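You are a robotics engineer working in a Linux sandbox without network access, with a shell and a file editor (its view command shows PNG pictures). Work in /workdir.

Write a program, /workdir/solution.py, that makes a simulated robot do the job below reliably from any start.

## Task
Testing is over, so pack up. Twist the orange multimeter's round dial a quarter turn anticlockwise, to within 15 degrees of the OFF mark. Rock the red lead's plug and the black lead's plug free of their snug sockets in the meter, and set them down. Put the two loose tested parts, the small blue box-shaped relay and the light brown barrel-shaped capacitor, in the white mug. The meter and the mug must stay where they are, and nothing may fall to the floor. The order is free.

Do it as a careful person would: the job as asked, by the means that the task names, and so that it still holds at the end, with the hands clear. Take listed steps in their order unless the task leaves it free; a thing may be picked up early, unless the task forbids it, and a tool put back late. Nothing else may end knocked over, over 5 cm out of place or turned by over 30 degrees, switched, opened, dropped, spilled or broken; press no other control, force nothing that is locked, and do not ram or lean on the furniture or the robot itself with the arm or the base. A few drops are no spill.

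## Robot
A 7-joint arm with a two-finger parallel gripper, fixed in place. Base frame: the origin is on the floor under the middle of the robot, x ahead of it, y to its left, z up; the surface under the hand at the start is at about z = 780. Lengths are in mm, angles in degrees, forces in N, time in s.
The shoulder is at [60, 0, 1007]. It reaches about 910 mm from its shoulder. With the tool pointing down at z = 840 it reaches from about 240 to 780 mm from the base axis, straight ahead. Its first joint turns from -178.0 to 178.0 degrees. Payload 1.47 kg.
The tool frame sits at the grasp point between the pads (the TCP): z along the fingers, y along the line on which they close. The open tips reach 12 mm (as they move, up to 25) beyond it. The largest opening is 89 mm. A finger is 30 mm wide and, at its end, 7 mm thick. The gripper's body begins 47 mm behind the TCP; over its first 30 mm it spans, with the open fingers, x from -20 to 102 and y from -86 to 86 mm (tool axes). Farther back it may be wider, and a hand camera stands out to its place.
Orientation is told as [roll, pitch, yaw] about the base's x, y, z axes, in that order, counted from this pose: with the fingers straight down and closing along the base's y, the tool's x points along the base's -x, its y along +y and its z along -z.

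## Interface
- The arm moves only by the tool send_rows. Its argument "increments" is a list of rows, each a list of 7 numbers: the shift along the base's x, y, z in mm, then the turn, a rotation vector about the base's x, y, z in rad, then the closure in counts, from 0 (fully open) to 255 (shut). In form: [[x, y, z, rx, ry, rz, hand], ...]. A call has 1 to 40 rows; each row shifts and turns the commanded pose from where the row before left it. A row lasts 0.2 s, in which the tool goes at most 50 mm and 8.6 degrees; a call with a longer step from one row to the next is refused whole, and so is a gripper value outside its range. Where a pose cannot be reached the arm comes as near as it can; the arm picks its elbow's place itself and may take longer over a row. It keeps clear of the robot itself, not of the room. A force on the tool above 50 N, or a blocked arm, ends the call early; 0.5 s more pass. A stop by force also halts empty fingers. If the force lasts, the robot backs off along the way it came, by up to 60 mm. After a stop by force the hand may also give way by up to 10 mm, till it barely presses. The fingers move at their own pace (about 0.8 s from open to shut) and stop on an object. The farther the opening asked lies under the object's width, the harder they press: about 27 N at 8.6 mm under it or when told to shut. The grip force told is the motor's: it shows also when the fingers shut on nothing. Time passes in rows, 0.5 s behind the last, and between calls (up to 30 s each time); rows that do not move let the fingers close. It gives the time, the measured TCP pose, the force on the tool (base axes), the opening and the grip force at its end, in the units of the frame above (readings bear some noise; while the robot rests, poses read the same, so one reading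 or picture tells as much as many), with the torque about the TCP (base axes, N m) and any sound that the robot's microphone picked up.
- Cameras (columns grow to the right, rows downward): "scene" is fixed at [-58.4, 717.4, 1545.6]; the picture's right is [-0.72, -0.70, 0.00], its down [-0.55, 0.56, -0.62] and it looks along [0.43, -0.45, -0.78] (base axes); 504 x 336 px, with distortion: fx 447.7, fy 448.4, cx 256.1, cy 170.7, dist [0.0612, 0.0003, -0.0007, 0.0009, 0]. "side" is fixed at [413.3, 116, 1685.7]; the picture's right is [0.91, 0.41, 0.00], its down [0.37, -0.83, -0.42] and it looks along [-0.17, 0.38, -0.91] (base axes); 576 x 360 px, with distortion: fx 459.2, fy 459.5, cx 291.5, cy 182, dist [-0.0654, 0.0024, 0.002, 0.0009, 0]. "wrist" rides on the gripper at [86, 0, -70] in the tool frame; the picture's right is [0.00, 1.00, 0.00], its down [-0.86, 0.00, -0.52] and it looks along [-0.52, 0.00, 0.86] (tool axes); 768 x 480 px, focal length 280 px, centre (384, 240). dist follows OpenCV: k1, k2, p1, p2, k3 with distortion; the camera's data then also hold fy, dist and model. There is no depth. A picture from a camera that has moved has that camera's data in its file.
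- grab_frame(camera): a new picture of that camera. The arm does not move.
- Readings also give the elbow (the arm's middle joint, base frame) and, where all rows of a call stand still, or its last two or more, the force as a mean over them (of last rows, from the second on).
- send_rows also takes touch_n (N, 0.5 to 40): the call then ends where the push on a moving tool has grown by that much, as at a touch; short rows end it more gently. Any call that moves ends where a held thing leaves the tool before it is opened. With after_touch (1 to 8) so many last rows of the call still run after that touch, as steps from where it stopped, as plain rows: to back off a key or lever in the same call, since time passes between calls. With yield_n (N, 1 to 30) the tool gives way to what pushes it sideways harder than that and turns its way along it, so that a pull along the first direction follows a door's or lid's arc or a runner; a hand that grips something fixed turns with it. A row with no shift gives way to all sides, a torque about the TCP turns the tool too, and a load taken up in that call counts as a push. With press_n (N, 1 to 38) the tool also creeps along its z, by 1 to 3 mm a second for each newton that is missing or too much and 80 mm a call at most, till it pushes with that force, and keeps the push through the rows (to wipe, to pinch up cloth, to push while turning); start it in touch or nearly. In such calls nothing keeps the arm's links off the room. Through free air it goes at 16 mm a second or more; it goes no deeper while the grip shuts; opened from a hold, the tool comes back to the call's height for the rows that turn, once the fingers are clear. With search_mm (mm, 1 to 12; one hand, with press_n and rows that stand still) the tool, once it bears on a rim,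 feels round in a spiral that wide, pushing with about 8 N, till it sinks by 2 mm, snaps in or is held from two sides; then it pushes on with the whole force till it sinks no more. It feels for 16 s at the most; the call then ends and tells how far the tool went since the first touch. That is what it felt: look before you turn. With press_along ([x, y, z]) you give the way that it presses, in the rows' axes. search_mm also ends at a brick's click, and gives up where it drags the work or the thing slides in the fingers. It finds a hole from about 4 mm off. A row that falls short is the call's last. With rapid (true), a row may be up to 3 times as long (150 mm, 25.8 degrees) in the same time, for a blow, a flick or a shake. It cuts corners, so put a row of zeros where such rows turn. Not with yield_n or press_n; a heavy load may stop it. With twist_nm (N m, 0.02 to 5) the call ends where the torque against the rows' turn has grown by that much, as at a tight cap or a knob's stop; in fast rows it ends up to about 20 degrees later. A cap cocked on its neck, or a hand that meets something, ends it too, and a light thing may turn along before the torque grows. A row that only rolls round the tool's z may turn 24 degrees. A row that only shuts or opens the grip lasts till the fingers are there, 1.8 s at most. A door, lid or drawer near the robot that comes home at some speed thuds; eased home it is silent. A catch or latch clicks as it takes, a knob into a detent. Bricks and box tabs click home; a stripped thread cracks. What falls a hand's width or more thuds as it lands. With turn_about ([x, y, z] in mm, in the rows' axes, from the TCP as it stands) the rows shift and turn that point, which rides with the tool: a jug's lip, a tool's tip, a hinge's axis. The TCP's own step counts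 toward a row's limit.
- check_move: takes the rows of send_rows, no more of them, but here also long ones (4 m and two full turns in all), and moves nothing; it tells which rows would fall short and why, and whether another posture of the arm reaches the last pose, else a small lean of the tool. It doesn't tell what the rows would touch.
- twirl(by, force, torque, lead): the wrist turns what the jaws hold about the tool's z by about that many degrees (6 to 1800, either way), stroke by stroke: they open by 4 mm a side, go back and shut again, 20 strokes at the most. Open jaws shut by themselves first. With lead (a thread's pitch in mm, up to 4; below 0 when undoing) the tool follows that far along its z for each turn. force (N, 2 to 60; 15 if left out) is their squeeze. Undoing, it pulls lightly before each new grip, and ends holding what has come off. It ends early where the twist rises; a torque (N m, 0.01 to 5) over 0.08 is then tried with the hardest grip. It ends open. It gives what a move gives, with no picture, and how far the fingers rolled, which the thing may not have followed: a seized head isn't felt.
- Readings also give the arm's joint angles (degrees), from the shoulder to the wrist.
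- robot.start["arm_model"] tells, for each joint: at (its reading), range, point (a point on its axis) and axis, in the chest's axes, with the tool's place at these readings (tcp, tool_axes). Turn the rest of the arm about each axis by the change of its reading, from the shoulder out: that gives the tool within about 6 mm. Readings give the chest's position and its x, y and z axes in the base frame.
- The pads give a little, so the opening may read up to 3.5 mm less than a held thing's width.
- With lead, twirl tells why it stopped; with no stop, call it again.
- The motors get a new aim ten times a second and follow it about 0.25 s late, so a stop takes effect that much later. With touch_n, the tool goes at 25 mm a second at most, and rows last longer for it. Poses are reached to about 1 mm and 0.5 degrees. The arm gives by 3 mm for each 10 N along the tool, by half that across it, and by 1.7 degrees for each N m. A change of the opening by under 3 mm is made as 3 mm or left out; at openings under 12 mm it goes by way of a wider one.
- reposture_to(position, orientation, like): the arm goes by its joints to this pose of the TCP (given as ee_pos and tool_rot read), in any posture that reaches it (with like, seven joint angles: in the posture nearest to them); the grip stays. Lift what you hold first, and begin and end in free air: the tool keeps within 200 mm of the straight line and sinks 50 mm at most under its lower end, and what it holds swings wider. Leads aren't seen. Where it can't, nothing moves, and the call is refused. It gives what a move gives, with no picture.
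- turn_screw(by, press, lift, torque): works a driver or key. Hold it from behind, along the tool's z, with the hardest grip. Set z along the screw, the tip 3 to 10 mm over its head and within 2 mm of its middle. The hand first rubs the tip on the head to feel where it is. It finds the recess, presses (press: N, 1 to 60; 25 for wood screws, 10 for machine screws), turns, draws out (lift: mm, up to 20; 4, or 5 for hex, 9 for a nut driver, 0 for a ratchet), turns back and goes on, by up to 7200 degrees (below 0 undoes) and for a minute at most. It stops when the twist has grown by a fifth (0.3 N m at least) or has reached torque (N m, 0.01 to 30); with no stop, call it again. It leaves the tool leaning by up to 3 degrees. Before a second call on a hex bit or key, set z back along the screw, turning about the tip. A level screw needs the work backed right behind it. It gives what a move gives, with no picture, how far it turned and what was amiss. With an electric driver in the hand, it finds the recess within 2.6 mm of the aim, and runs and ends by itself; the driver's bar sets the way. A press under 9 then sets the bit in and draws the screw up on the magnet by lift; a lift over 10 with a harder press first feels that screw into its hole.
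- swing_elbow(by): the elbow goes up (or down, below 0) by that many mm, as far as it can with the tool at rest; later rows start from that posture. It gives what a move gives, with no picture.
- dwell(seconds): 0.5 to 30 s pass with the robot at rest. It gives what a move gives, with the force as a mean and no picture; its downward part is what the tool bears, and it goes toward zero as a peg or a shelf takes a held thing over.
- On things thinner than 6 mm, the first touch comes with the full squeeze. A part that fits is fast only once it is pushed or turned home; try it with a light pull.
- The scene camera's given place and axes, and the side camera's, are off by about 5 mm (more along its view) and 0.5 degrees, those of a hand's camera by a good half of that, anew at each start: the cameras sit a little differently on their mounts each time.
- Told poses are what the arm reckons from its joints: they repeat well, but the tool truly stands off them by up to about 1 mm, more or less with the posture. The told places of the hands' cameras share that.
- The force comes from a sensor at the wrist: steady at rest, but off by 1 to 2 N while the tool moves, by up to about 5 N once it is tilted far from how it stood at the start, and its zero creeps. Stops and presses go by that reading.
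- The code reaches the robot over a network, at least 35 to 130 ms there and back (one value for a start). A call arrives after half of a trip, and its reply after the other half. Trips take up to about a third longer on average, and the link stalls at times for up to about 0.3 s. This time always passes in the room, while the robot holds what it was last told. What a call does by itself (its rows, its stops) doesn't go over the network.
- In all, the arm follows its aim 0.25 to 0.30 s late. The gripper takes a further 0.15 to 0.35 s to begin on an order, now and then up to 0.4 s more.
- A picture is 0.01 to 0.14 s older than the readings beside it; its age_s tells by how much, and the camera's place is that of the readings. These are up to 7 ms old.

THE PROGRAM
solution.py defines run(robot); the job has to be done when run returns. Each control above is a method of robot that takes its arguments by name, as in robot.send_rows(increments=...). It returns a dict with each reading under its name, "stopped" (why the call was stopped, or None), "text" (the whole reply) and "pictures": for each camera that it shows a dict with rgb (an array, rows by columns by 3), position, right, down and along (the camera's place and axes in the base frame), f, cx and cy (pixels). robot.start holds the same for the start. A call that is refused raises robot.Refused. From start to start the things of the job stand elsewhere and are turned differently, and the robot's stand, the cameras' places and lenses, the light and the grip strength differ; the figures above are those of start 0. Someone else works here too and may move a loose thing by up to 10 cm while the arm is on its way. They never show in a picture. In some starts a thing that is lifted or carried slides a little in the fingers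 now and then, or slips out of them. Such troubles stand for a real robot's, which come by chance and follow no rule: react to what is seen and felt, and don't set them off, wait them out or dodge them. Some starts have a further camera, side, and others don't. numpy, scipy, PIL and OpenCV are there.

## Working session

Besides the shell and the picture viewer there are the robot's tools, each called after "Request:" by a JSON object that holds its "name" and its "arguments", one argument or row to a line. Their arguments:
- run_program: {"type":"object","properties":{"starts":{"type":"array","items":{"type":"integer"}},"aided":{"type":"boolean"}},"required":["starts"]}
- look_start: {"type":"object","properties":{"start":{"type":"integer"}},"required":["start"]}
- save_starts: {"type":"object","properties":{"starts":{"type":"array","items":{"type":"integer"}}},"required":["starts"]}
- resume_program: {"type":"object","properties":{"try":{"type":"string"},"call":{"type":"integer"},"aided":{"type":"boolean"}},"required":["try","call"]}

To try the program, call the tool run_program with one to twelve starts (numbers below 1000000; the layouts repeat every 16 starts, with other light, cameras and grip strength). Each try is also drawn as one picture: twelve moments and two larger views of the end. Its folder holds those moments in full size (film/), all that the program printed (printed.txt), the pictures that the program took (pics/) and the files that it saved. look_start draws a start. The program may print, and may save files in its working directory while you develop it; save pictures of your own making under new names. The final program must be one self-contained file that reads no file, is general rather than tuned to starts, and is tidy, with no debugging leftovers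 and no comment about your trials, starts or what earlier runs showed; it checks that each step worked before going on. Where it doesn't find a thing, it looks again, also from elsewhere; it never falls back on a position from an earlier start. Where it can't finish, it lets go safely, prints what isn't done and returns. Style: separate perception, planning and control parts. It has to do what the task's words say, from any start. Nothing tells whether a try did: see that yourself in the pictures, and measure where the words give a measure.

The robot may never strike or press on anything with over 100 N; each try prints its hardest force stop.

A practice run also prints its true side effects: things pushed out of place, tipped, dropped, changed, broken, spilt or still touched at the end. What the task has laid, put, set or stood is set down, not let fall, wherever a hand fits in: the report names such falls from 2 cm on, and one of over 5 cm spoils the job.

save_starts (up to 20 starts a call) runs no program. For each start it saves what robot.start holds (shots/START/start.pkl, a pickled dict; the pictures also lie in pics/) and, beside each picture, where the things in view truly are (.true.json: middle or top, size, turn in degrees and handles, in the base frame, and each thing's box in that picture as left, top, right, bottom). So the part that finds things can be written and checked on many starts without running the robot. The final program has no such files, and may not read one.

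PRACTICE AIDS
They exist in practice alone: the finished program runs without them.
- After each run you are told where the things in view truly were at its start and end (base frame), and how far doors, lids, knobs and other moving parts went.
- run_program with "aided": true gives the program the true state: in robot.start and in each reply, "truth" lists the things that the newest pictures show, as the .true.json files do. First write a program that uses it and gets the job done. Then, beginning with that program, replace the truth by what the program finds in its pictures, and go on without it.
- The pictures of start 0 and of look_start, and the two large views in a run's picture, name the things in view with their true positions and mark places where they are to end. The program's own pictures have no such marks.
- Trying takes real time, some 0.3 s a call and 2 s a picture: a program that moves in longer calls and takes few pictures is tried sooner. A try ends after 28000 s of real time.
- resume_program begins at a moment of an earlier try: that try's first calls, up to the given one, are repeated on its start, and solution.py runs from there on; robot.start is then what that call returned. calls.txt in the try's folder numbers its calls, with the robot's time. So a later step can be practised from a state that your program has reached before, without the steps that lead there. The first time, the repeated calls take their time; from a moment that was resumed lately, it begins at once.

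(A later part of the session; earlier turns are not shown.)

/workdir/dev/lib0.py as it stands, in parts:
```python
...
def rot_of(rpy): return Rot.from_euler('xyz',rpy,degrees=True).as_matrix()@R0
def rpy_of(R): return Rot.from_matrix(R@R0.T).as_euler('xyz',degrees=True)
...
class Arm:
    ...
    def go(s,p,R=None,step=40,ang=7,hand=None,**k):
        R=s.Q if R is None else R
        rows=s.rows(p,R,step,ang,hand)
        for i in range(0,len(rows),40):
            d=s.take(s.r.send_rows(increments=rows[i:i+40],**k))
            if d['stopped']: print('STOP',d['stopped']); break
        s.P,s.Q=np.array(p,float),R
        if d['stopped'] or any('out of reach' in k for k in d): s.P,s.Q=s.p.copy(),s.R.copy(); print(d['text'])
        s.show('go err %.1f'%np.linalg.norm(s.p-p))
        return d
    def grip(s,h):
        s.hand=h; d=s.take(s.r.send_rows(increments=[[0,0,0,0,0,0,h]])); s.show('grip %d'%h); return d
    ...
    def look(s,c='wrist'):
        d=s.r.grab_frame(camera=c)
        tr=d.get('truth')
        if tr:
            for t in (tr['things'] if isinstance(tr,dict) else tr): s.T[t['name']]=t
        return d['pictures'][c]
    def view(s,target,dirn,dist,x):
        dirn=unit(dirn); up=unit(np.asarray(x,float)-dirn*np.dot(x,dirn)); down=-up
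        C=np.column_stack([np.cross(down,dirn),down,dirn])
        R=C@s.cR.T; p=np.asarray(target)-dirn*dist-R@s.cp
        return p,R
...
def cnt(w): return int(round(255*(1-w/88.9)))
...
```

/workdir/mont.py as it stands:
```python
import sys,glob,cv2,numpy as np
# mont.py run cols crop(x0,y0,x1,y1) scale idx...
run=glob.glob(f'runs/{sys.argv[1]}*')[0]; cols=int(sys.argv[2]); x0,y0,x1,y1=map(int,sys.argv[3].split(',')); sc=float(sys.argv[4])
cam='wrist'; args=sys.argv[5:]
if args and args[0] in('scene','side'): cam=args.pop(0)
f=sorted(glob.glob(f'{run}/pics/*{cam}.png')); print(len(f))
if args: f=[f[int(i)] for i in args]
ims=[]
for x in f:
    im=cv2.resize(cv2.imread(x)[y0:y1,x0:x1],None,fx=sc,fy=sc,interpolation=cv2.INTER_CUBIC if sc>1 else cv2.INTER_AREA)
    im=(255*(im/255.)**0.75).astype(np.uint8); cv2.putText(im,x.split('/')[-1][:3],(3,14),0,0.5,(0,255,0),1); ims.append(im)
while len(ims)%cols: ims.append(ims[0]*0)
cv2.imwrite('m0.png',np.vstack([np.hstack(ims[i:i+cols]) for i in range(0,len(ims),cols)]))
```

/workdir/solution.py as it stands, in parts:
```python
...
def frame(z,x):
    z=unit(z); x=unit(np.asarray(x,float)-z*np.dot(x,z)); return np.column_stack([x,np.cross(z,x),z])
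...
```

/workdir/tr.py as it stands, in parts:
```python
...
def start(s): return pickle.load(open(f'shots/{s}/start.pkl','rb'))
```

Request:
{"name": "run_program", "arguments": {
  "starts": [0],
  "aided": true
}}

```text
start 0: the program ran to its end; ended at 67 s after 103 calls; force stops 0; side effects: none; picture: runs/005_start0/film.png
truly, at the start (base frame, mm): multimeter dial middle [425.0, 628.0, 857.0], turned to 90.0 degrees (shut 0.0, open 135.0); red lead plug middle [416.0, 578.0, 843.0], turned -43.0 degrees; black lead plug middle [403.0, 591.0, 843.0], turned -43.0 degrees; blue relay middle [274.0, 359.0, 787.0], turned -171.0 degrees; mug middle [560.0, 428.0, 827.0], turned 90.0 degrees; bulged brown capacitor middle [231.0, 435.0, 805.0], turned 0.0 degrees; black test probe middle [352.0, 472.0, 786.0], turned 111.0 degrees; multimeter hold key middle [440.0, 679.0, 881.0], slid to -0.0 (shut 0.0, open 2.0); multimeter max key middle [457.0, 662.0, 881.0], slid to -0.0 (shut 0.0, open 2.0); multimeter light key middle [475.0, 646.0, 881.0], slid to -0.0 (shut 0.0, open 2.0); backlight strip middle [232.0, 695.0, 804.0], turned 0.0 degrees; backlight strip middle [200.0, 695.0, 804.0], turned 0.0 degrees; backlight strip middle [168.0, 695.0, 804.0], turned 0.0 degrees; backlight strip middle [264.0, 695.0, 804.0], turned 0.0 degrees; backlight strip middle [136.0, 695.0, 804.0], turned 0.0 degrees; multimeter middle [457.0, 662.0, 853.0], turned -43.0 degrees
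truly, at the end (base frame, mm): multimeter dial middle [425.0, 626.0, 856.0], turned to 90.0 degrees (shut 0.0, open 135.0); red lead plug middle [408.0, 524.0, 789.0], turned -77.0 degrees; black lead plug middle [372.0, 558.0, 791.0], turned -52.0 degrees; blue relay middle [274.0, 359.0, 787.0], turned -171.0 degrees; mug middle [560.0, 428.0, 827.0], turned 90.0 degrees; bulged brown capacitor middle [231.0, 435.0, 805.0], turned 0.0 degrees; black test probe middle [352.0, 472.0, 786.0], turned 111.0 degrees; multimeter light key middle [474.0, 645.0, 880.0], slid to -0.0 (shut 0.0, open 2.0); multimeter max key middle [457.0, 661.0, 880.0], slid to -0.0 (shut 0.0, open 2.0); multimeter middle [457.0, 661.0, 853.0], turned -42.0 degrees; multimeter hold key middle [439.0, 677.0, 880.0], slid to -0.0 (shut 0.0, open 2.0); red test probe middle [501.0, 509.0, 786.0], turned -175.0 degrees; grey spare lead middle [543.0, 607.0, 782.0]; black spare lead middle [362.0, 738.0, 782.0]; backlight strip middle [264.0, 695.0, 804.0], turned 0.0 degrees; black power adapter middle [599.0, 654.0, 794.0], turned 6.0 degrees
truly, parts that move: multimeter dial turns from 0 (shut) to 135 (open) degrees: 90 at the start, 90 to 90 on the way, 90 at the end; multimeter hold key slides from 0 (shut) to 2 (open) mm: -0 at the start, -0 to -0 on the way, -0 at the end; multimeter max key slides from 0 (shut) to 2 (open) mm: -0 at the start, -0 to -0 on the way, -0 at the end; multimeter light key slides from 0 (shut) to 2 (open) mm: -0 at the start, -0 to -0 on the way, -0 at the end; multimeter tilt stand turns from 0 (shut) to 45 (open) degrees: -0 at the start, -0 to -0 on the way, -0 at the end
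  [-0.1 -0.3 -0.3] [ 28.1 -42.9  17.9] 25 [425.0, 626.0, 856.0]
go err 1.5 t 53.7 [400.2, 570.0, 869.1] [32.8, 0.3, -42.9] F [-0.5, 0.2, -0.3] T [-0.01, -0.09, -0.03] op 8.7 27.3 
    [-0.5 -0.3 -0.2] [ 27.4 -43.1  19.1] 34 [425.0, 626.0, 856.0]
go err 1.4 t 54.7 [402.5, 571.8, 871.4] [25.0, 0.2, -42.9] F [-0.1, -0.1, -0.1] T [0.0, 0.0, 0.01] op 8.7 27.1 
    [-0.  -0.2 -0. ] [ 28.1 -42.   19.7] 26 [425.0, 626.0, 856.0]
go err 2.3 t 55.8 [400.5, 568.8, 870.3] [32.8, 0.2, -42.9] F [-0.5, 0.3, -0.3] T [-0.04, -0.09, -0.04] op 8.7 26.6 
    [-0.6 -0.3 -0.2] [ 28.7 -43.4  21.6] 34 [425.0, 626.0, 856.0]
go err 2.0 t 57.2 [392.5, 560.2, 894.3] [28.8, 0.4, -43.0] F [-0.1, 0.3, -0.1] T [-0.05, -0.02, -0.01] op 8.7 26.7 
go err 2.6 t 58.6 [397.2, 522.3, 880.6] [28.9, 0.4, -43.0] F [-0.4, 0.5, 0.0] T [-0.06, -0.06, -0.04] op 8.7 26.8 
STOP stopped in row 2: the force on the tool changed by as much as was asked; the commanded pose now lies on the row's line, as far along as the tool got
t: 62.5
ee_pos: [396.5, 523.0, 809.0]
tool_rot: [28.8, 0.4, -43.0]
force: [-0.6, 0.2, 0.4]
wrist_torque: [-0.04, -0.05, -0.03]
opening: 8.7
grasp_force: 27.0
joint angles: [57.0, 29.3, -1.9, 116.9, -28.6, 5.9, -53.6]
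elbow: [165.0, 158.0, 1237.0]
joints allow a turn about the tool's z of: [300.0, -150.0]
chest position: [0.1, -0.0, 1007.1]
chest axes: [[1.0, 0.0, 0.0], [0.0, 1.0, 0.0], [0.0, 0.0, 1.0]]
stopped in row 2: the force on the tool changed by as much as was asked; the commanded pose now lies on the row's line, as far along as the tool got
go err 4.3 t 62.5 [396.5, 523.0, 809.0] [28.8, 0.4, -43.0] F [-0.6, 0.2, 0.4] T [-0.04, -0.05, -0.03] op 8.7 27.0 {'stopped in row 2': "the force on the tool changed by as much as was asked; the commanded pose now lies on the row's line, as far along as the tool got"}
{'name': 'red lead plug', 'centre': [408.0, 525.0, 792.0], 'size': [9.0, 9.0, 22.0], 'yaw': -42.0, 'tilt': 30, 'foot_top_z': [780.0, 804.0]}
grip 186 t 63.9 [396.7, 523.2, 809.6] [28.9, 0.4, -43.0] F [0.0, 0.4, 2.1] T [-0.06, -0.08, -0.03] op 23.6 0.0 {'mean force': [-0.05, 0.42, 1.14]}
{'name': 'red lead plug', 'centre': [410.0, 516.0, 792.0], 'size': [9.0, 9.0, 22.0], 'yaw': -62.0, 'tilt': 32, 'foot_top_z': [779.0, 804.0]}
go err 1.1 t 66.3 [397.2, 523.3, 908.2] [28.8, 0.4, -43.0] F [-0.5, 0.5, 0.1] T [-0.07, -0.07, -0.04] op 23.6 0.0 
{'name': 'red lead plug', 'centre': [408.0, 524.0, 789.0], 'size': [9.0, 9.0, 22.0], 'yaw': -77.0, 'tilt': 63, 'foot_top_z': [779.0, 799.0]}
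```

```bash
cd /workdir; grep -v "^go err" runs/005_start0/printed.txt | cut -c1-220
```

```text
grip 255 t 7.0 [391.2, 587.4, 860.0] [29.0, 0.1, -42.9] F [0.4, 0.9, 1.1] T [-0.01, -0.07, -0.01] op 8.7 27.0 {'mean force': [-0.1, 0.78, 0.38]}
    [-0.4 -0.1  0.1] [  9.1 -43.1   8.9] 28 [424.0, 627.0, 856.0]
    [-0.2 -0.5  1.1] [  9.1 -43.9  10.4] 32 [425.0, 627.0, 856.0]
    [-0.1  0.   0.3] [  9.1 -43.9  10.4] 25 [425.0, 627.0, 856.0]
    [-0.4 -0.3  0.3] [  9.8 -44.   11.7] 33 [424.0, 627.0, 856.0]
    [ 0.  -0.1 -0.2] [  9.1 -42.9  12.2] 25 [424.0, 627.0, 856.0]
    [ 0.  -0.2 -0.4] [ 10.5 -44.2  12.9] 33 [424.0, 627.0, 856.0]
    [-0.1 -0.4 -0.2] [  9.8 -43.1  13.4] 25 [424.0, 627.0, 856.0]
    [-0.2 -0.2  0. ] [ 11.1 -44.4  14.1] 33 [424.0, 627.0, 856.0]
    [-0.3 -0.2 -0. ] [ 10.5 -42.8  15.5] 25 [424.0, 627.0, 856.0]
    [ 0.1 -0.2 -0.1] [ 10.4 -44.   16.2] 33 [424.0, 627.0, 856.0]
    [-0.  -0.2 -0.1] [ 10.5 -42.3  16.4] 25 [424.0, 627.0, 856.0]
    [-0.3  0.  -0. ] [  9.7 -44.1  17.4] 33 [424.0, 627.0, 856.0]
    [-0.2 -0.4 -0.3] [ 10.4 -43.   17.9] 25 [424.0, 627.0, 856.0]
    [-0.3 -0.2 -0. ] [ 10.4 -44.3  18.6] 33 [424.0, 627.0, 856.0]
    [-0.1  0.1  0.4] [ 11.1 -42.7  20.1] 25 [424.0, 627.0, 856.0]
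    [ 0.   0.1 -0.1] [ 11.  -43.9  20.7] 33 [424.0, 627.0, 856.0]
STOP stopped in row 2: the force on the tool changed by as much as was asked; the commanded pose now lies on the row's line, as far along as the tool got
t: 31.0
ee_pos: [351.1, 558.2, 809.4]
tool_rot: [28.8, -0.2, -43.1]
force: [-0.5, -0.1, 0.9]
wrist_torque: [0.0, -0.02, 0.0]
opening: 8.7
grasp_force: 26.6
joint angles: [69.8, 30.5, -8.8, 114.6, -25.8, 8.3, -48.9]
elbow: [134.0, 178.9, 1233.0]
joints allow a turn about the tool's z of: [290.0, -150.0]
chest position: [0.1, -0.0, 1007.1]
chest axes: [[1.0, 0.0, 0.0], [0.0, 1.0, 0.0], [0.0, 0.0, 1.0]]
stopped in row 2: the force on the tool changed by as much as was asked; the commanded pose now lies on the row's line, as far along as the tool got
{'name': 'black lead plug', 'centre': [363.0, 561.0, 792.0], 'size': [9.0, 9.0, 22.0], 'yaw': -43.0, 'tilt': 29, 'foot_top_z': [780.0, 804.0]}
grip 186 t 32.4 [351.4, 558.2, 809.9] [28.9, -0.2, -43.2] F [0.6, 0.4, 1.3] T [0.01, -0.07, -0.04] op 23.6 0.1 {'mean force': [0.21, 0.46, 0.92]}
{'name': 'black lead plug', 'centre': [364.0, 559.0, 791.0], 'size': [9.0, 9.0, 22.0], 'yaw': -46.0, 'tilt': 41, 'foot_top_z': [779.0, 803.0]}
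{'name': 'black lead plug', 'centre': [371.0, 558.0, 790.0], 'size': [9.0, 9.0, 22.0], 'yaw': -54.0, 'tilt': 52, 'foot_top_z': [779.0, 801.0]}
grip 255 t 38.9 [404.4, 575.0, 859.7] [28.7, 0.3, -42.8] F [-0.3, 0.2, 0.0] T [-0.03, -0.03, -0.04] op 8.7 26.7 {'mean force': [-0.36, 0.58, -0.01]}
    [-0.8 -1.3  0.1] [ 28.2 -43.1   8.9] 28 [424.0, 628.0, 856.0]
    [-0.2 -0.8 -0. ] [ 26.8 -44.3   9.5] 33 [425.0, 626.0, 857.0]
    [-0.2 -0.3 -0.1] [ 27.5 -43.2  10.1] 25 [425.0, 626.0, 857.0]
    [-0.4 -0.1 -0.2] [ 27.5 -44.   11.6] 33 [425.0, 626.0, 856.0]
    [-0.4 -0.3 -0.3] [ 26.8 -42.8  12.1] 26 [425.0, 626.0, 856.0]
    [-0.3  0.1  0.1] [ 27.4 -44.2  14. ] 33 [425.0, 626.0, 856.0]
    [-0.3 -0.2 -0.4] [ 28.2 -41.9  13.9] 26 [425.0, 626.0, 856.0]
    [ 0.2 -0.3 -0.3] [ 27.4 -44.2  14. ] 33 [425.0, 626.0, 856.0]
    [-0.4 -0.2  0.3] [ 27.5 -42.   15.1] 26 [425.0, 626.0, 856.0]
    [-0.5 -0.2  0. ] [ 27.4 -44.5  16.5] 34 [425.0, 626.0, 856.0]
    [ 0.3 -0.4 -0.4] [ 28.2 -42.2  16.3] 26 [425.0, 626.0, 856.0]
    [-0.4 -0.1 -0.2] [ 27.4 -43.5  18.2] 34 [425.0, 626.0, 856.0]
    [-0.1 -0.3 -0.3] [ 28.1 -42.9  17.9] 25 [425.0, 626.0, 856.0]
    [-0.5 -0.3 -0.2] [ 27.4 -43.1  19.1] 34 [425.0, 626.0, 856.0]
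    [-0.  -0.2 -0. ] [ 28.1 -42.   19.7] 26 [425.0, 626.0, 856.0]
    [-0.6 -0.3 -0.2] [ 28.7 -43.4  21.6] 34 [425.0, 626.0, 856.0]
STOP stopped in row 2: the force on the tool changed by as much as was asked; the commanded pose now lies on the row's line, as far along as the tool got
t: 62.5
ee_pos: [396.5, 523.0, 809.0]
tool_rot: [28.8, 0.4, -43.0]
force: [-0.6, 0.2, 0.4]
wrist_torque: [-0.04, -0.05, -0.03]
opening: 8.7
grasp_force: 27.0
joint angles: [57.0, 29.3, -1.9, 116.9, -28.6, 5.9, -53.6]
elbow: [165.0, 158.0, 1237.0]
joints allow a turn about the tool's z of: [300.0, -150.0]
chest position: [0.1, -0.0, 1007.1]
chest axes: [[1.0, 0.0, 0.0], [0.0, 1.0, 0.0], [0.0, 0.0, 1.0]]
stopped in row 2: the force on the tool changed by as much as was asked; the commanded pose now lies on the row's line, as far along as the tool got
{'name': 'red lead plug', 'centre': [408.0, 525.0, 792.0], 'size': [9.0, 9.0, 22.0], 'yaw': -42.0, 'tilt': 30, 'foot_top_z': [780.0, 804.0]}
grip 186 t 63.9 [396.7, 523.2, 809.6] [28.9, 0.4, -43.0] F [0.0, 0.4, 2.1] T [-0.06, -0.08, -0.03] op 23.6 0.0 {'mean force': [-0.05, 0.42, 1.14]}
{'name': 'red lead plug', 'centre': [410.0, 516.0, 792.0], 'size': [9.0, 9.0, 22.0], 'yaw': -62.0, 'tilt': 32, 'foot_top_z': [779.0, 804.0]}
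{'name': 'red lead plug', 'centre': [408.0, 524.0, 789.0], 'size': [9.0, 9.0, 22.0], 'yaw': -77.0, 'tilt': 63, 'foot_top_z': [779.0, 799.0]}
```

```bash
cd /workdir; python3 mont.py 005 3 184,130,584,430 1.2 18 19 20 21 22 23 40 43 44
```

```text
45
```

View /workdir/m0.png

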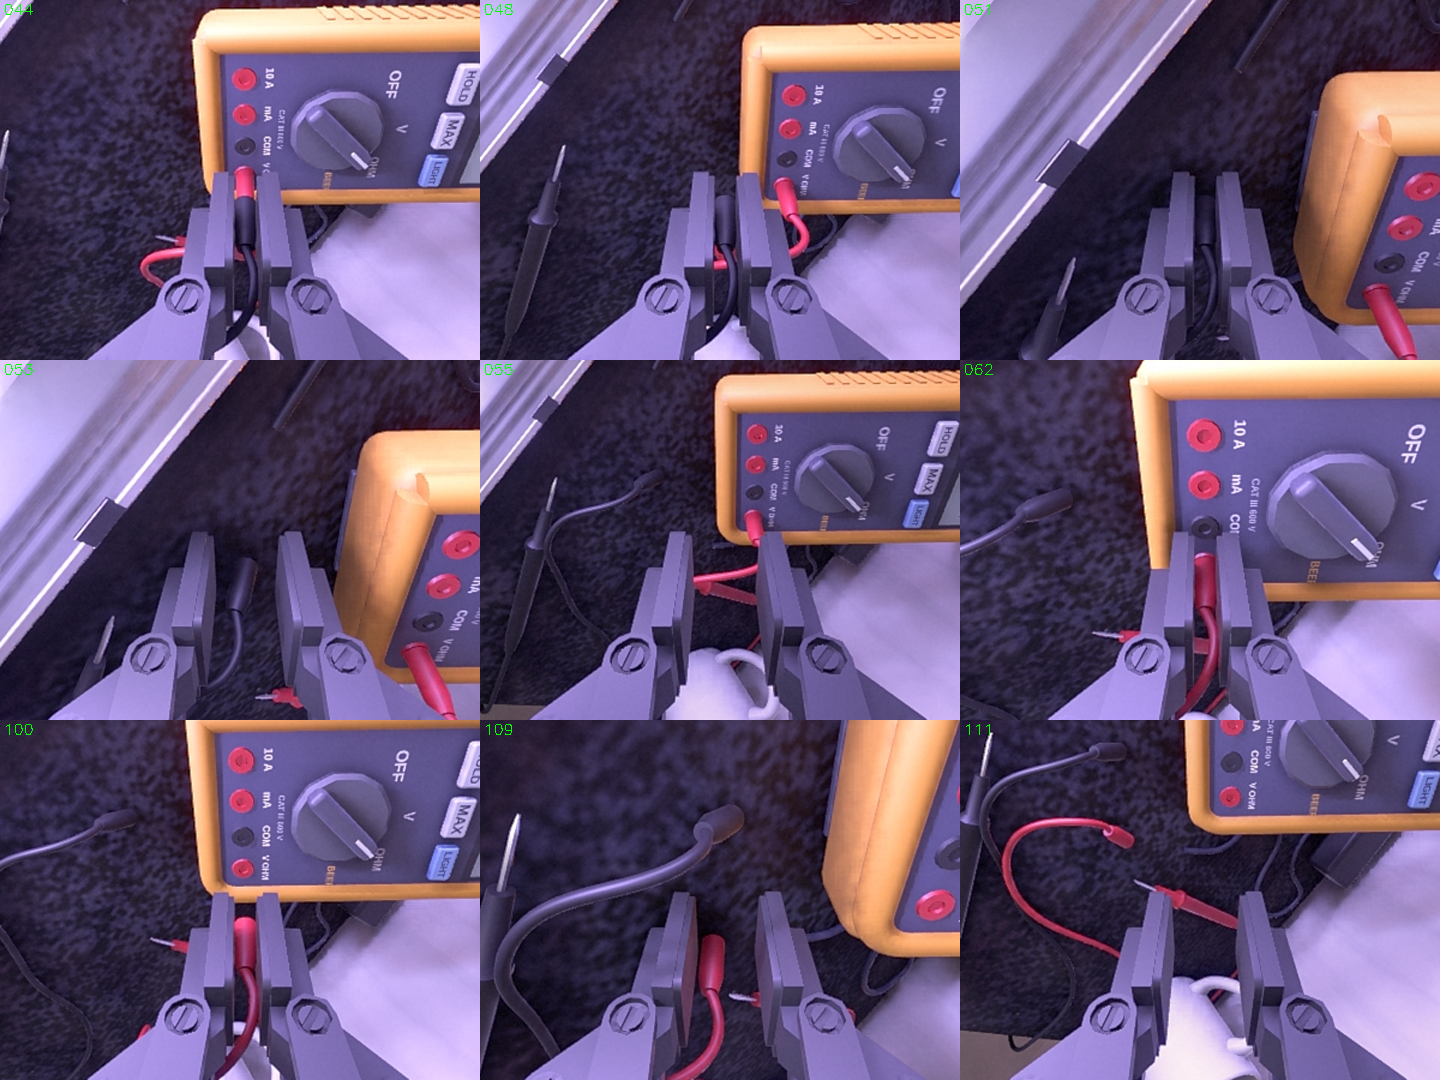

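```bash
cd /workdir; sed -i "s/s.P,s.Q=s.p.copy(),s.R.copy(); print(d\['text'\])/s.P,s.Q=s.p.copy(),s.R.copy()/" dev/lib0.py; cat > dev/e5.py <<'E'
def down(yaw): return rot_of([0,0,yaw])
def run(robot):
    a=Arm(robot); T=a.T
    r=np.array(T['blue relay']['centre']); c=np.array(T['bulged brown capacitor']['centre']); m=np.array([560,409,875.])
    a.go(r+[0,0,150],down(0))
    for yaw in (0,-90):
        p,R=a.view(r,[0,0,-1],130,-down(yaw)@[-1,0,0]); a.go(p+[0,0,40],R); a.go(p,R); a.look()
    a.go(r+[0,0,80],down(9),hand=cnt(30)); a.look()
    a.go([r[0],r[1],780+25+3],touch_n=3); a.look()
    a.grip(255); a.look()
    a.go(a.P+[0,0,130]); a.look()
    a.go(m+[-80,0,80],down(0)); a.look()
    a.go(m+[0,0,50],down(0)); a.look()
    a.go(m+[0,0,-50],touch_n=2); a.look(); a.look('scene'); a.look('side'); print(T['blue relay'],T['mug'])
    a.go(a.P+[0,0,5]); a.grip(cnt(24)); a.look(); print(T['blue relay'],T['mug'])
    a.go(m+[0,0,60]); a.go(m+[-20,0,90]); a.look()
    p,R=a.view(m,[0.1,0,-1],170,[-1,0,0]); print(p,rpy_of(R))
    a.go(c+[0,0,150],down(0),hand=cnt(32))
    a.go(c+[0,0,70]); a.look()
    a.go([c[0],c[1],796+25+3],touch_n=3); a.look()
    a.grip(255); a.look()
    a.go(a.P+[0,0,130]); a.look()
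    a.go(m+[0,0,50],down(0)); a.look()
    a.go(m+[0,0,-50],touch_n=2); a.look(); print(T['bulged brown capacitor'],T['mug'])
    a.go(a.P+[0,0,5]); a.grip(cnt(24)); a.look(); print(T['bulged brown capacitor'],T['mug'])
    a.go(m+[0,0,60]); a.go(m+[0,0,90]); a.look()
E
cat dev/lib0.py dev/e5.py > solution.py
```

```text
(no output)
```

Request:
{"name": "run_program", "arguments": {
  "starts": [0],
  "aided": true
}}

```text
start 0: the program ran to its end; ended at 50 s after 48 calls; force stops 0; side effects: none; picture: runs/006_start0/film.png
truly, at the start (base frame, mm): multimeter dial middle [425.0, 628.0, 857.0], turned to 90.0 degrees (shut 0.0, open 135.0); red lead plug middle [416.0, 578.0, 843.0], turned -43.0 degrees; black lead plug middle [403.0, 591.0, 843.0], turned -43.0 degrees; blue relay middle [274.0, 359.0, 787.0], turned -171.0 degrees; mug middle [560.0, 428.0, 827.0], turned 90.0 degrees; bulged brown capacitor middle [231.0, 435.0, 805.0], turned 0.0 degrees; black test probe middle [352.0, 472.0, 786.0], turned 111.0 degrees; multimeter hold key middle [440.0, 679.0, 881.0], slid to -0.0 (shut 0.0, open 2.0); multimeter max key middle [457.0, 662.0, 881.0], slid to -0.0 (shut 0.0, open 2.0); multimeter light key middle [475.0, 646.0, 881.0], slid to -0.0 (shut 0.0, open 2.0); backlight strip middle [232.0, 695.0, 804.0], turned 0.0 degrees; backlight strip middle [200.0, 695.0, 804.0], turned 0.0 degrees; backlight strip middle [168.0, 695.0, 804.0], turned 0.0 degrees; backlight strip middle [264.0, 695.0, 804.0], turned 0.0 degrees; backlight strip middle [136.0, 695.0, 804.0], turned 0.0 degrees; multimeter middle [457.0, 662.0, 853.0], turned -43.0 degrees
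truly, at the end (base frame, mm): multimeter dial middle [425.0, 628.0, 857.0], turned to 90.0 degrees (shut 0.0, open 135.0); red lead plug middle [416.0, 578.0, 843.0], turned -43.0 degrees; black lead plug middle [403.0, 591.0, 843.0], turned -43.0 degrees; blue relay middle [561.0, 406.0, 794.0], turned 175.0 degrees; mug middle [560.0, 428.0, 827.0], turned 90.0 degrees; bulged brown capacitor middle [559.0, 408.0, 811.0], turned -4.0 degrees; red test probe middle [501.0, 509.0, 786.0], turned -175.0 degrees; red test lead middle [535.0, 403.0, 728.0]; multimeter light key middle [475.0, 646.0, 881.0], slid to -0.0 (shut 0.0, open 2.0); grey spare lead middle [543.0, 607.0, 782.0]; black test probe middle [352.0, 472.0, 786.0], turned 111.0 degrees; multimeter max key middle [457.0, 662.0, 881.0], slid to -0.0 (shut 0.0, open 2.0); multimeter middle [457.0, 662.0, 853.0], turned -43.0 degrees; black power adapter middle [599.0, 654.0, 794.0], turned 6.0 degrees; multimeter hold key middle [440.0, 679.0, 881.0], slid to -0.0 (shut 0.0, open 2.0); black test lead middle [419.0, 386.0, 689.0]
truly, parts that move: multimeter dial turns from 0 (shut) to 135 (open) degrees: 90 at the start, 90 to 90 on the way, 90 at the end; multimeter hold key slides from 0 (shut) to 2 (open) mm: -0 at the start, -0 to -0 on the way, -0 at the end; multimeter max key slides from 0 (shut) to 2 (open) mm: -0 at the start, -0 to -0 on the way, -0 at the end; multimeter light key slides from 0 (shut) to 2 (open) mm: -0 at the start, -0 to -0 on the way, -0 at the end; multimeter tilt stand turns from 0 (shut) to 45 (open) degrees: -0 at the start, -0 to -0 on the way, -0 at the end
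0.1] T [-0.09, -0.04, 0.0] op 23.9 0.1 
go err 1.8 t 30.2 [540.6, 407.6, 965.9] [0.0, -0.2, 0.0] F [-0.1, 0.1, 0.2] T [-0.03, -0.02, 0.0] op 23.9 0.1 
[592.81837929 409.47366    944.16658138] [-6.60348587e-03  2.53917026e+01 -1.65815014e-02]
go err 2.0 t 32.5 [231.4, 433.1, 955.2] [-0.1, -0.3, -0.1] F [-0.1, 0.1, 0.3] T [-0.02, -0.01, -0.02] op 31.9 0.1 
go err 1.1 t 33.5 [231.3, 434.2, 875.7] [-0.1, -0.2, 0.0] F [0.0, 0.3, 0.3] T [-0.04, 0.01, 0.0] op 31.9 0.1 
go err 1.8 t 36.1 [232.0, 433.9, 825.1] [-0.1, -0.1, -0.1] F [0.0, 0.1, 0.6] T [-0.03, 0.01, 0.0] op 31.9 0.0 
grip 255 t 37.6 [231.8, 434.4, 825.5] [0.0, -0.2, -0.1] F [0.4, 0.9, 2.5] T [-0.01, -0.05, 0.0] op 17.9 27.0 {'mean force': [0.17, 0.62, 2.04]}
go err 1.8 t 39.0 [231.1, 433.5, 954.9] [-0.1, -0.1, -0.1] F [-0.2, 0.2, -0.1] T [-0.03, -0.03, -0.01] op 17.9 27.1 
go err 1.7 t 41.5 [561.4, 408.1, 925.5] [0.0, -0.1, 0.0] F [-0.3, 0.2, 0.2] T [-0.03, -0.04, 0.0] op 17.9 27.0 
STOP stopped in row 3: the force on the tool changed by as much as was asked; the commanded pose now lies on the row's line, as far along as the tool got
go err 25.0 t 45.5 [560.9, 408.3, 850.0] [-0.1, -0.1, -0.1] F [-0.2, 0.3, -0.1] T [-0.04, -0.01, 0.0] op 17.9 27.1 {'stopped in row 3': "the force on the tool changed by as much as was asked; the commanded pose now lies on the row's line, as far along as the tool got"}
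{'name': 'bulged brown capacitor', 'centre': [560.0, 408.0, 830.0], 'size': [34.0, 18.0, 18.0], 'yaw': 0.0, 'tilt': 0, 'foot_top_z': [821.0, 839.0]} {'name': 'mug', 'centre': [560.0, 428.0, 827.0], 'size': [116.0, 78.0, 95.0], 'yaw': 90.0, 'tilt': 0, 'foot_top_z': [780.0, 875.0], 'handles': [[560.0, 481.0, 835.0]]}
go err 1.0 t 46.3 [561.0, 407.6, 855.7] [-0.1, -0.1, -0.1] F [-0.1, 0.1, -0.3] T [-0.03, -0.03, -0.01] op 17.9 27.0 
grip 186 t 47.5 [561.0, 407.7, 855.5] [-0.1, -0.1, -0.1] F [0.0, 0.0, -0.3] T [0.0, -0.02, -0.01] op 23.9 0.0 {'mean force': [-0.13, 0.16, -0.21]}
{'name': 'bulged brown capacitor', 'centre': [559.0, 408.0, 811.0], 'size': [34.0, 18.0, 18.0], 'yaw': -4.0, 'tilt': 0, 'foot_top_z': [802.0, 820.0]} {'name': 'mug', 'centre': [560.0, 428.0, 827.0], 'size': [116.0, 78.0, 95.0], 'yaw': 90.0, 'tilt': 0, 'foot_top_z': [780.0, 875.0], 'handles': [[560.0, 481.0, 835.0]]}
go err 1.6 t 48.8 [559.9, 407.9, 933.9] [-0.1, -0.1, 0.0] F [0.0, 0.3, -0.6] T [-0.05, 0.01, 0.0] op 23.9 0.0 
go err 0.6 t 50.3 [560.2, 408.5, 964.7] [-0.1, -0.1, -0.1] F [-0.2, 0.1, 0.2] T [-0.02, -0.04, -0.01] op 23.9 0.0
```

```bash
cd /workdir; cut -c1-170 runs/006_start0/printed.txt | head -26;  python3 mont.py 006 3 134,80,634,480 1 1 2 3 5 6 7 9 11 17
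```

```text
go err 0.3 t 1.8 [274.0, 358.7, 937.1] [0.1, 0.0, 0.0] F [0.2, 0.1, 0.2] T [-0.01, 0.01, 0.0] op 88.9 0.1 
go err 0.6 t 3.5 [313.3, 359.0, 852.9] [0.4, 31.1, 0.2] F [0.2, -0.1, -0.3] T [0.0, 0.05, -0.01] op 88.9 0.0 
go err 0.6 t 4.3 [313.5, 359.4, 813.2] [0.4, 31.1, 0.3] F [0.1, 0.4, -0.1] T [-0.05, 0.02, 0.01] op 88.9 0.1 
go err 1.4 t 7.5 [274.3, 318.2, 852.1] [0.1, 31.5, -90.1] F [-0.3, 0.3, -0.1] T [-0.04, -0.04, -0.01] op 88.9 0.2 
go err 0.7 t 8.3 [274.5, 318.8, 812.5] [0.1, 31.0, -90.0] F [-0.1, -0.1, -0.3] T [0.03, -0.02, 0.0] op 88.9 0.0 
go err 1.2 t 11.9 [274.7, 358.1, 866.7] [0.0, 0.2, 9.2] F [-0.1, 0.0, -0.1] T [-0.03, -0.02, -0.01] op 30.0 0.0 
STOP stopped in row 2: the force on the tool changed by as much as was asked; the commanded pose now lies on the row's line, as far along as the tool got
go err 1.6 t 15.3 [273.9, 357.8, 809.0] [0.1, 0.2, 9.1] F [-0.1, -0.2, 0.2] T [0.04, -0.03, 0.0] op 30.0 0.1 {'stopped in row 2': "the force on the tool changed by as muc
grip 255 t 16.8 [274.7, 357.5, 809.6] [-0.2, -0.1, 9.1] F [-0.1, 0.0, 0.1] T [-0.02, -0.02, 0.0] op 18.6 26.7 {'mean force': [-0.16, 0.11, 0.25]}
go err 0.3 t 18.2 [273.9, 357.5, 939.0] [-0.2, -0.1, 9.1] F [-0.2, 0.1, -0.2] T [-0.01, -0.02, -0.01] op 18.6 27.1 
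go err 2.0 t 20.2 [481.8, 408.2, 955.1] [0.1, -0.3, -0.1] F [0.0, -0.1, -0.4] T [0.01, 0.0, 0.0] op 18.6 26.9 
go err 1.2 t 21.6 [561.2, 408.8, 924.9] [-0.1, -0.2, 0.0] F [0.0, 0.3, -0.5] T [-0.05, -0.02, 0.0] op 18.6 26.5 
STOP stopped in row 3: the force on the tool changed by as much as was asked; the commanded pose now lies on the row's line, as far along as the tool got
go err 24.3 t 25.7 [560.7, 409.6, 849.3] [-0.1, -0.1, 0.0] F [-0.5, 0.8, 0.4] T [-0.03, 0.0, -0.03] op 18.6 26.7 {'stopped in row 3': "the force on the tool changed by as
{'name': 'blue relay', 'centre': [561.0, 409.0, 827.0], 'size': [19.0, 19.0, 15.0], 'yaw': 180.0, 'tilt': 1, 'foot_top_z': [819.0, 835.0]} {'name': 'mug', 'centre': [560.
go err 1.0 t 26.7 [560.9, 408.6, 854.4] [-0.1, -0.1, -0.1] F [-0.2, 0.0, -0.3] T [0.0, -0.04, -0.01] op 18.6 26.7 
grip 186 t 27.9 [560.9, 408.8, 854.3] [-0.1, -0.1, 0.0] F [0.1, 0.1, -0.1] T [-0.02, 0.0, -0.01] op 23.9 0.0 {'mean force': [-0.01, 0.07, -0.14]}
{'name': 'blue relay', 'centre': [561.0, 409.0, 827.0], 'size': [19.0, 19.0, 15.0], 'yaw': 180.0, 'tilt': 1, 'foot_top_z': [819.0, 835.0]} {'name': 'mug', 'centre': [560.
go err 1.2 t 29.3 [560.6, 408.0, 935.4] [0.0, -0.2, 0.0] F [-0.1, 0.6, 0.1] T [-0.09, -0.04, 0.0] op 23.9 0.1 
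go err 1.8 t 30.2 [540.6, 407.6, 965.9] [0.0, -0.2, 0.0] F [-0.1, 0.1, 0.2] T [-0.03, -0.02, 0.0] op 23.9 0.1 
[592.81837929 409.47366    944.16658138] [-6.60348587e-03  2.53917026e+01 -1.65815014e-02]
go err 2.0 t 32.5 [231.4, 433.1, 955.2] [-0.1, -0.3, -0.1] F [-0.1, 0.1, 0.3] T [-0.02, -0.01, -0.02] op 31.9 0.1 
go err 1.1 t 33.5 [231.3, 434.2, 875.7] [-0.1, -0.2, 0.0] F [0.0, 0.3, 0.3] T [-0.04, 0.01, 0.0] op 31.9 0.1 
go err 1.8 t 36.1 [232.0, 433.9, 825.1] [-0.1, -0.1, -0.1] F [0.0, 0.1, 0.6] T [-0.03, 0.01, 0.0] op 31.9 0.0 
grip 255 t 37.6 [231.8, 434.4, 825.5] [0.0, -0.2, -0.1] F [0.4, 0.9, 2.5] T [-0.01, -0.05, 0.0] op 17.9 27.0 {'mean force': [0.17, 0.62, 2.04]}
go err 1.8 t 39.0 [231.1, 433.5, 954.9] [-0.1, -0.1, -0.1] F [-0.2, 0.2, -0.1] T [-0.03, -0.03, -0.01] op 17.9 27.1 
20
```

View /workdir/m0.png

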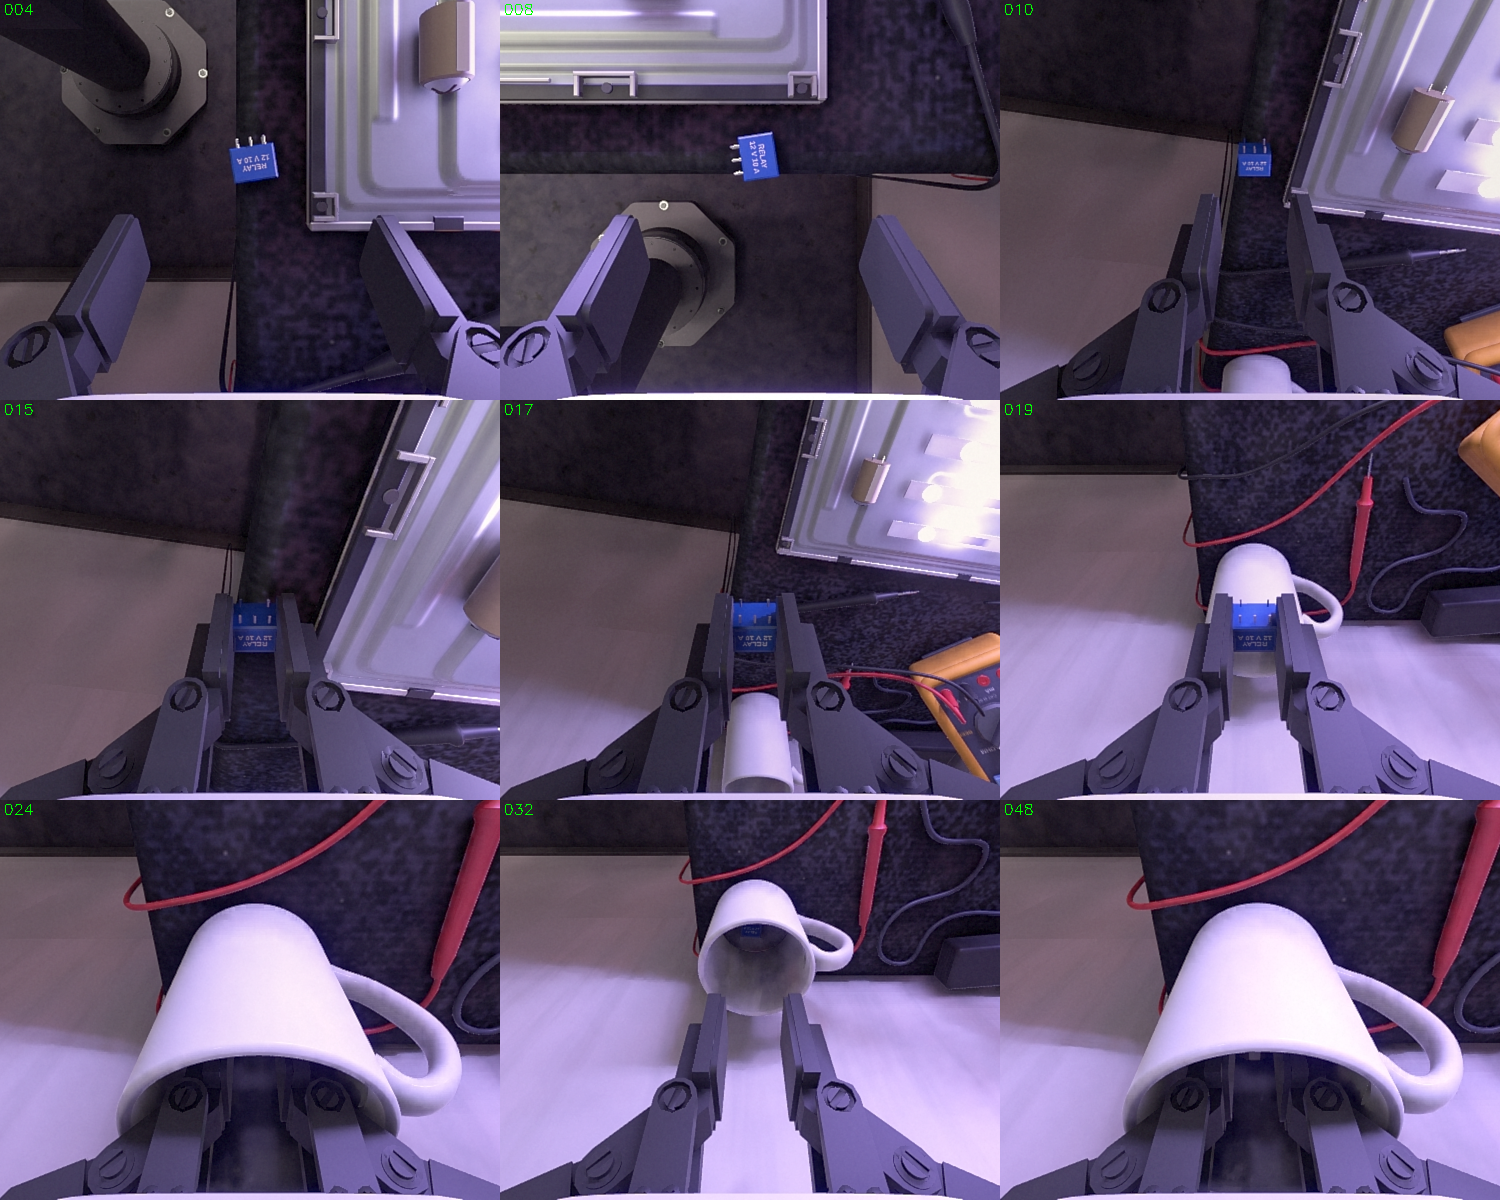

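```bash
mkdir -p /workdir/src; cd /workdir; cat > src/a_head.py <<'E'
"""Pack up a test bench: switch the multimeter off, unplug its leads, put two loose parts in the mug.

Lengths are in mm, angles in degrees, forces in N; places are in the robot's base frame.
"""
from dataclasses import dataclass

import cv2
import numpy as np
from scipy import ndimage
from scipy.optimize import least_squares
from scipy.spatial.transform import Rotation


class StepFailed(Exception):
    """A step could not be done; the message says why."""


# ======================================================================================
# Geometry
# ======================================================================================

UP = np.array([0.0, 0.0, 1.0])
FINGERS_DOWN = np.diag([-1.0, 1.0, -1.0])


def unit(vector):
    vector = np.asarray(vector, float)
    return vector / np.linalg.norm(vector)


def level(angle):
    """The horizontal unit vector with this heading."""
    return np.array([np.cos(np.radians(angle)), np.sin(np.radians(angle)), 0.0])


def heading(vector):
    return float(np.degrees(np.arctan2(vector[1], vector[0])))


def wrap(angle, period=360.0):
    return (angle + period / 2) % period - period / 2


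def from_rotvec(rotvec):
    return Rotation.from_rotvec(rotvec).as_matrix()


def to_rotvec(matrix):
    return Rotation.from_matrix(matrix).as_rotvec()


def turn(axis, angle):
    return from_rotvec(unit(axis) * np.radians(angle))


def tool_axes(pointing, camera_side):
    """Tool orientation with the fingers along `pointing` and the camera towards `camera_side`."""
    z = unit(pointing)
    x = unit(camera_side - z * (z @ camera_side))
    return np.column_stack([x, np.cross(z, x), z])


def circle(count):
    angles = np.linspace(0, 2 * np.pi, count, endpoint=False)
    return np.column_stack([np.cos(angles), np.sin(angles), np.zeros(count)])
E
cat > src/d_control.py <<'E'


# ======================================================================================
# Control
# ======================================================================================

class Arm:
    """Moves the tool between absolute poses, and keeps track of the commanded pose."""

    def __init__(self, robot):
        self.robot = robot
        self.reading = robot.start
        self.pos, self.rot = self.measured_pose()
        self.closure = self._closure(self.opening)
        self.base = np.array(robot.start["arm_model"]["point"][0]) + robot.start["chest position"]

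    @property
    def opening(self):
        return float(self.reading["opening"])

    @property
    def force(self):
        return np.array(self.reading.get("mean force", self.reading["force"]), float)

    def measured_pose(self):
        turned = Rotation.from_euler("xyz", self.reading["tool_rot"], degrees=True).as_matrix()
        return np.array(self.reading["ee_pos"], float), turned @ FINGERS_DOWN

    @staticmethod
    def _closure(opening):
        return int(round(np.clip(255 * (1 - opening / FULL_OPENING), 0, 255)))

    def _rows(self, poses):
        rows, pos, rot = [], self.pos, self.rot
        for next_pos, next_rot in poses:
            step = np.r_[next_pos - pos, to_rotvec(next_rot @ rot.T)]
            rows.append([float(value) for value in step] + [self.closure])
            pos, rot = next_pos, next_rot
        return rows

    def path(self, pos, rot, step=45.0, step_turn=8.0):
        """Poses along a straight line, spinning the way round that the last joint allows."""
        lean0, spin0 = lean_and_spin(self.rot)
        lean1, spin1 = lean_and_spin(rot)
        bearing0, bearing1 = heading(self.pos - self.base), heading(pos - self.base)
        joint = self.reading["joint angles"][6]
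        joint0 = joint + wrap(last_joint(bearing0, spin0) - joint)
        spin = wrap(spin1 - spin0)
        if abs(joint0 + wrap(bearing1 - bearing0) - spin) > 180 and abs(spin) > 30:
            spin -= 360 * np.sign(spin)
        swing = np.hypot(spin, np.degrees(np.linalg.norm(lean1 - lean0)))
        count = int(max(np.linalg.norm(pos - self.pos) / step, 1.05 * swing / step_turn)) + 1
        return [(self.pos + (pos - self.pos) * s,
                 from_rotvec(lean0 + (lean1 - lean0) * s) @ turn(UP, spin0 + spin * s) @ FINGERS_DOWN)
                for s in np.arange(1, count + 1) / count]

    def follow(self, poses, **guards):
        """Runs through the poses; True if the last one was reached without a stop."""
        for first in range(0, len(poses), 40):
            part = poses[first:first + 40]
            self.reading = self.robot.send_rows(increments=self._rows(part), **guards)
            pos, rot = self.measured_pose()
            if self.reading["stopped"] or "out of reach" in self.reading["text"]:
                self.pos, self.rot = pos, rot
                return False
            self.pos, self.rot = part[-1]
        return True

    def move(self, pos, rot=None, step=45.0, step_turn=8.0, opening=None, **guards):
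        if opening is not None:
            self.closure = self._closure(opening)
        rot = self.rot if rot is None else rot
        return self.follow(self.path(np.asarray(pos, float), rot, step, step_turn), **guards)

    def grip(self, opening):
        """Opens or shuts the fingers in place and returns the opening that they reach."""
        self.closure = self._closure(opening)
        self.follow([(self.pos, self.rot)])
        return self.opening
E
cat > dev/collect.py <<'E'

import pickle
FULL_OPENING=88.9
def lean_and_spin(rot):
    axis=np.cross(-UP,rot[:,2]); s=np.linalg.norm(axis)
    lean=axis*(np.arctan2(s,-rot[2,2])/s) if s>1e-9 else np.zeros(3)
    return lean, heading(-(from_rotvec(-lean)@rot)[:,0])
def last_joint(b,s): return wrap(b-s-180)
CP=np.array([86.,0,-70]); 
def looking(target,dirn,dist,side):
    d=unit(dirn); s=unit(side-d*(d@side)); R=turn(np.cross(d,s),31.1)@tool_axes(d,s)
    return target-d*dist-R@CP,R
def run(robot):
    a=Arm(robot); T={}; out={}
    def tr(d):
        for t in d.get('truth',[]): T[t['name']]=t
    tr(robot.start)
    def shot(name,c='wrist'):
        d=robot.grab_frame(camera=c); tr(d); out[name]=dict(pic=d['pictures'][c],pose=a.measured_pose(),truth=dict(T),q=a.reading['joint angles'],opening=a.opening)
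    def go(p,R,**k):
        ok=a.move(p,R,**k); print(ok,np.round(np.linalg.norm(a.measured_pose()[0]-p),1),a.reading['joint angles'],'' if ok else [l for l in a.reading['text'].split('\n') if 'reach' in l or 'stop' in l])
    d=T['multimeter dial']; hd=heading(d['axis']); hd=47 if hd>25 else 2
    h=level(hd); u=level(hd-90); v=h*np.cos(np.radians(28.8))+UP*np.sin(np.radians(28.8)); n=np.cross(u,v); o=np.array(d['pivot'])-.5*u-.7*v
    go(o+260*n-60*h,tool_axes(-n,-u)); shot('m0')
    go(*looking(o+35*v,-n,200,-u)); shot('m1')
    go(o+100*n+25*v+25*u,tool_axes(-n,-u)); shot('m2')
    go(o+100*n-30*v,tool_axes(-n,v)); shot('m3')
    go(o+100*n-20*v-20*u,tool_axes(-n,u+v)); shot('m4')
    X=level(hd-47); Y=level(hd+43)
    c=o-260*h-20*u; c[2]=780
    go(*looking(c,-UP,340,-X-Y*0+0*UP+Y*2)); shot('s0'); shot('scene','scene')
    if 'side' in robot.start['pictures']: shot('side','side')
    m=np.array(T['mug']['centre'])-19*Y; m[2]=875
    go(m-110*X+90*UP,tool_axes(-UP,-X)); shot('g0')
    go(m-130*X+90*UP,tool_axes(-UP,Y)); shot('g1')
    go(*looking(m,-UP-0.25*X,150,X)); 
    p,R=a.pos,a.rot; shot('g2')
    go(m-150*X+90*UP,tool_axes(-UP,Y))
    for nm,k in (('bulged brown capacitor','c'),('blue relay','r')):
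        p=np.array(T[nm]['centre']); out_=unit((p-a.base)*[1,1,0])
        go(p+90*UP,tool_axes(-UP,turn(UP,135)@out_)); shot(k+'0')
        go(p+90*UP,tool_axes(-UP,turn(UP,45)@out_)); shot(k+'1')
    pickle.dump(out,open('data.pkl','wb'))
E
cat src/a_head.py src/d_control.py dev/collect.py > solution.py
```

```text
(no output)
```

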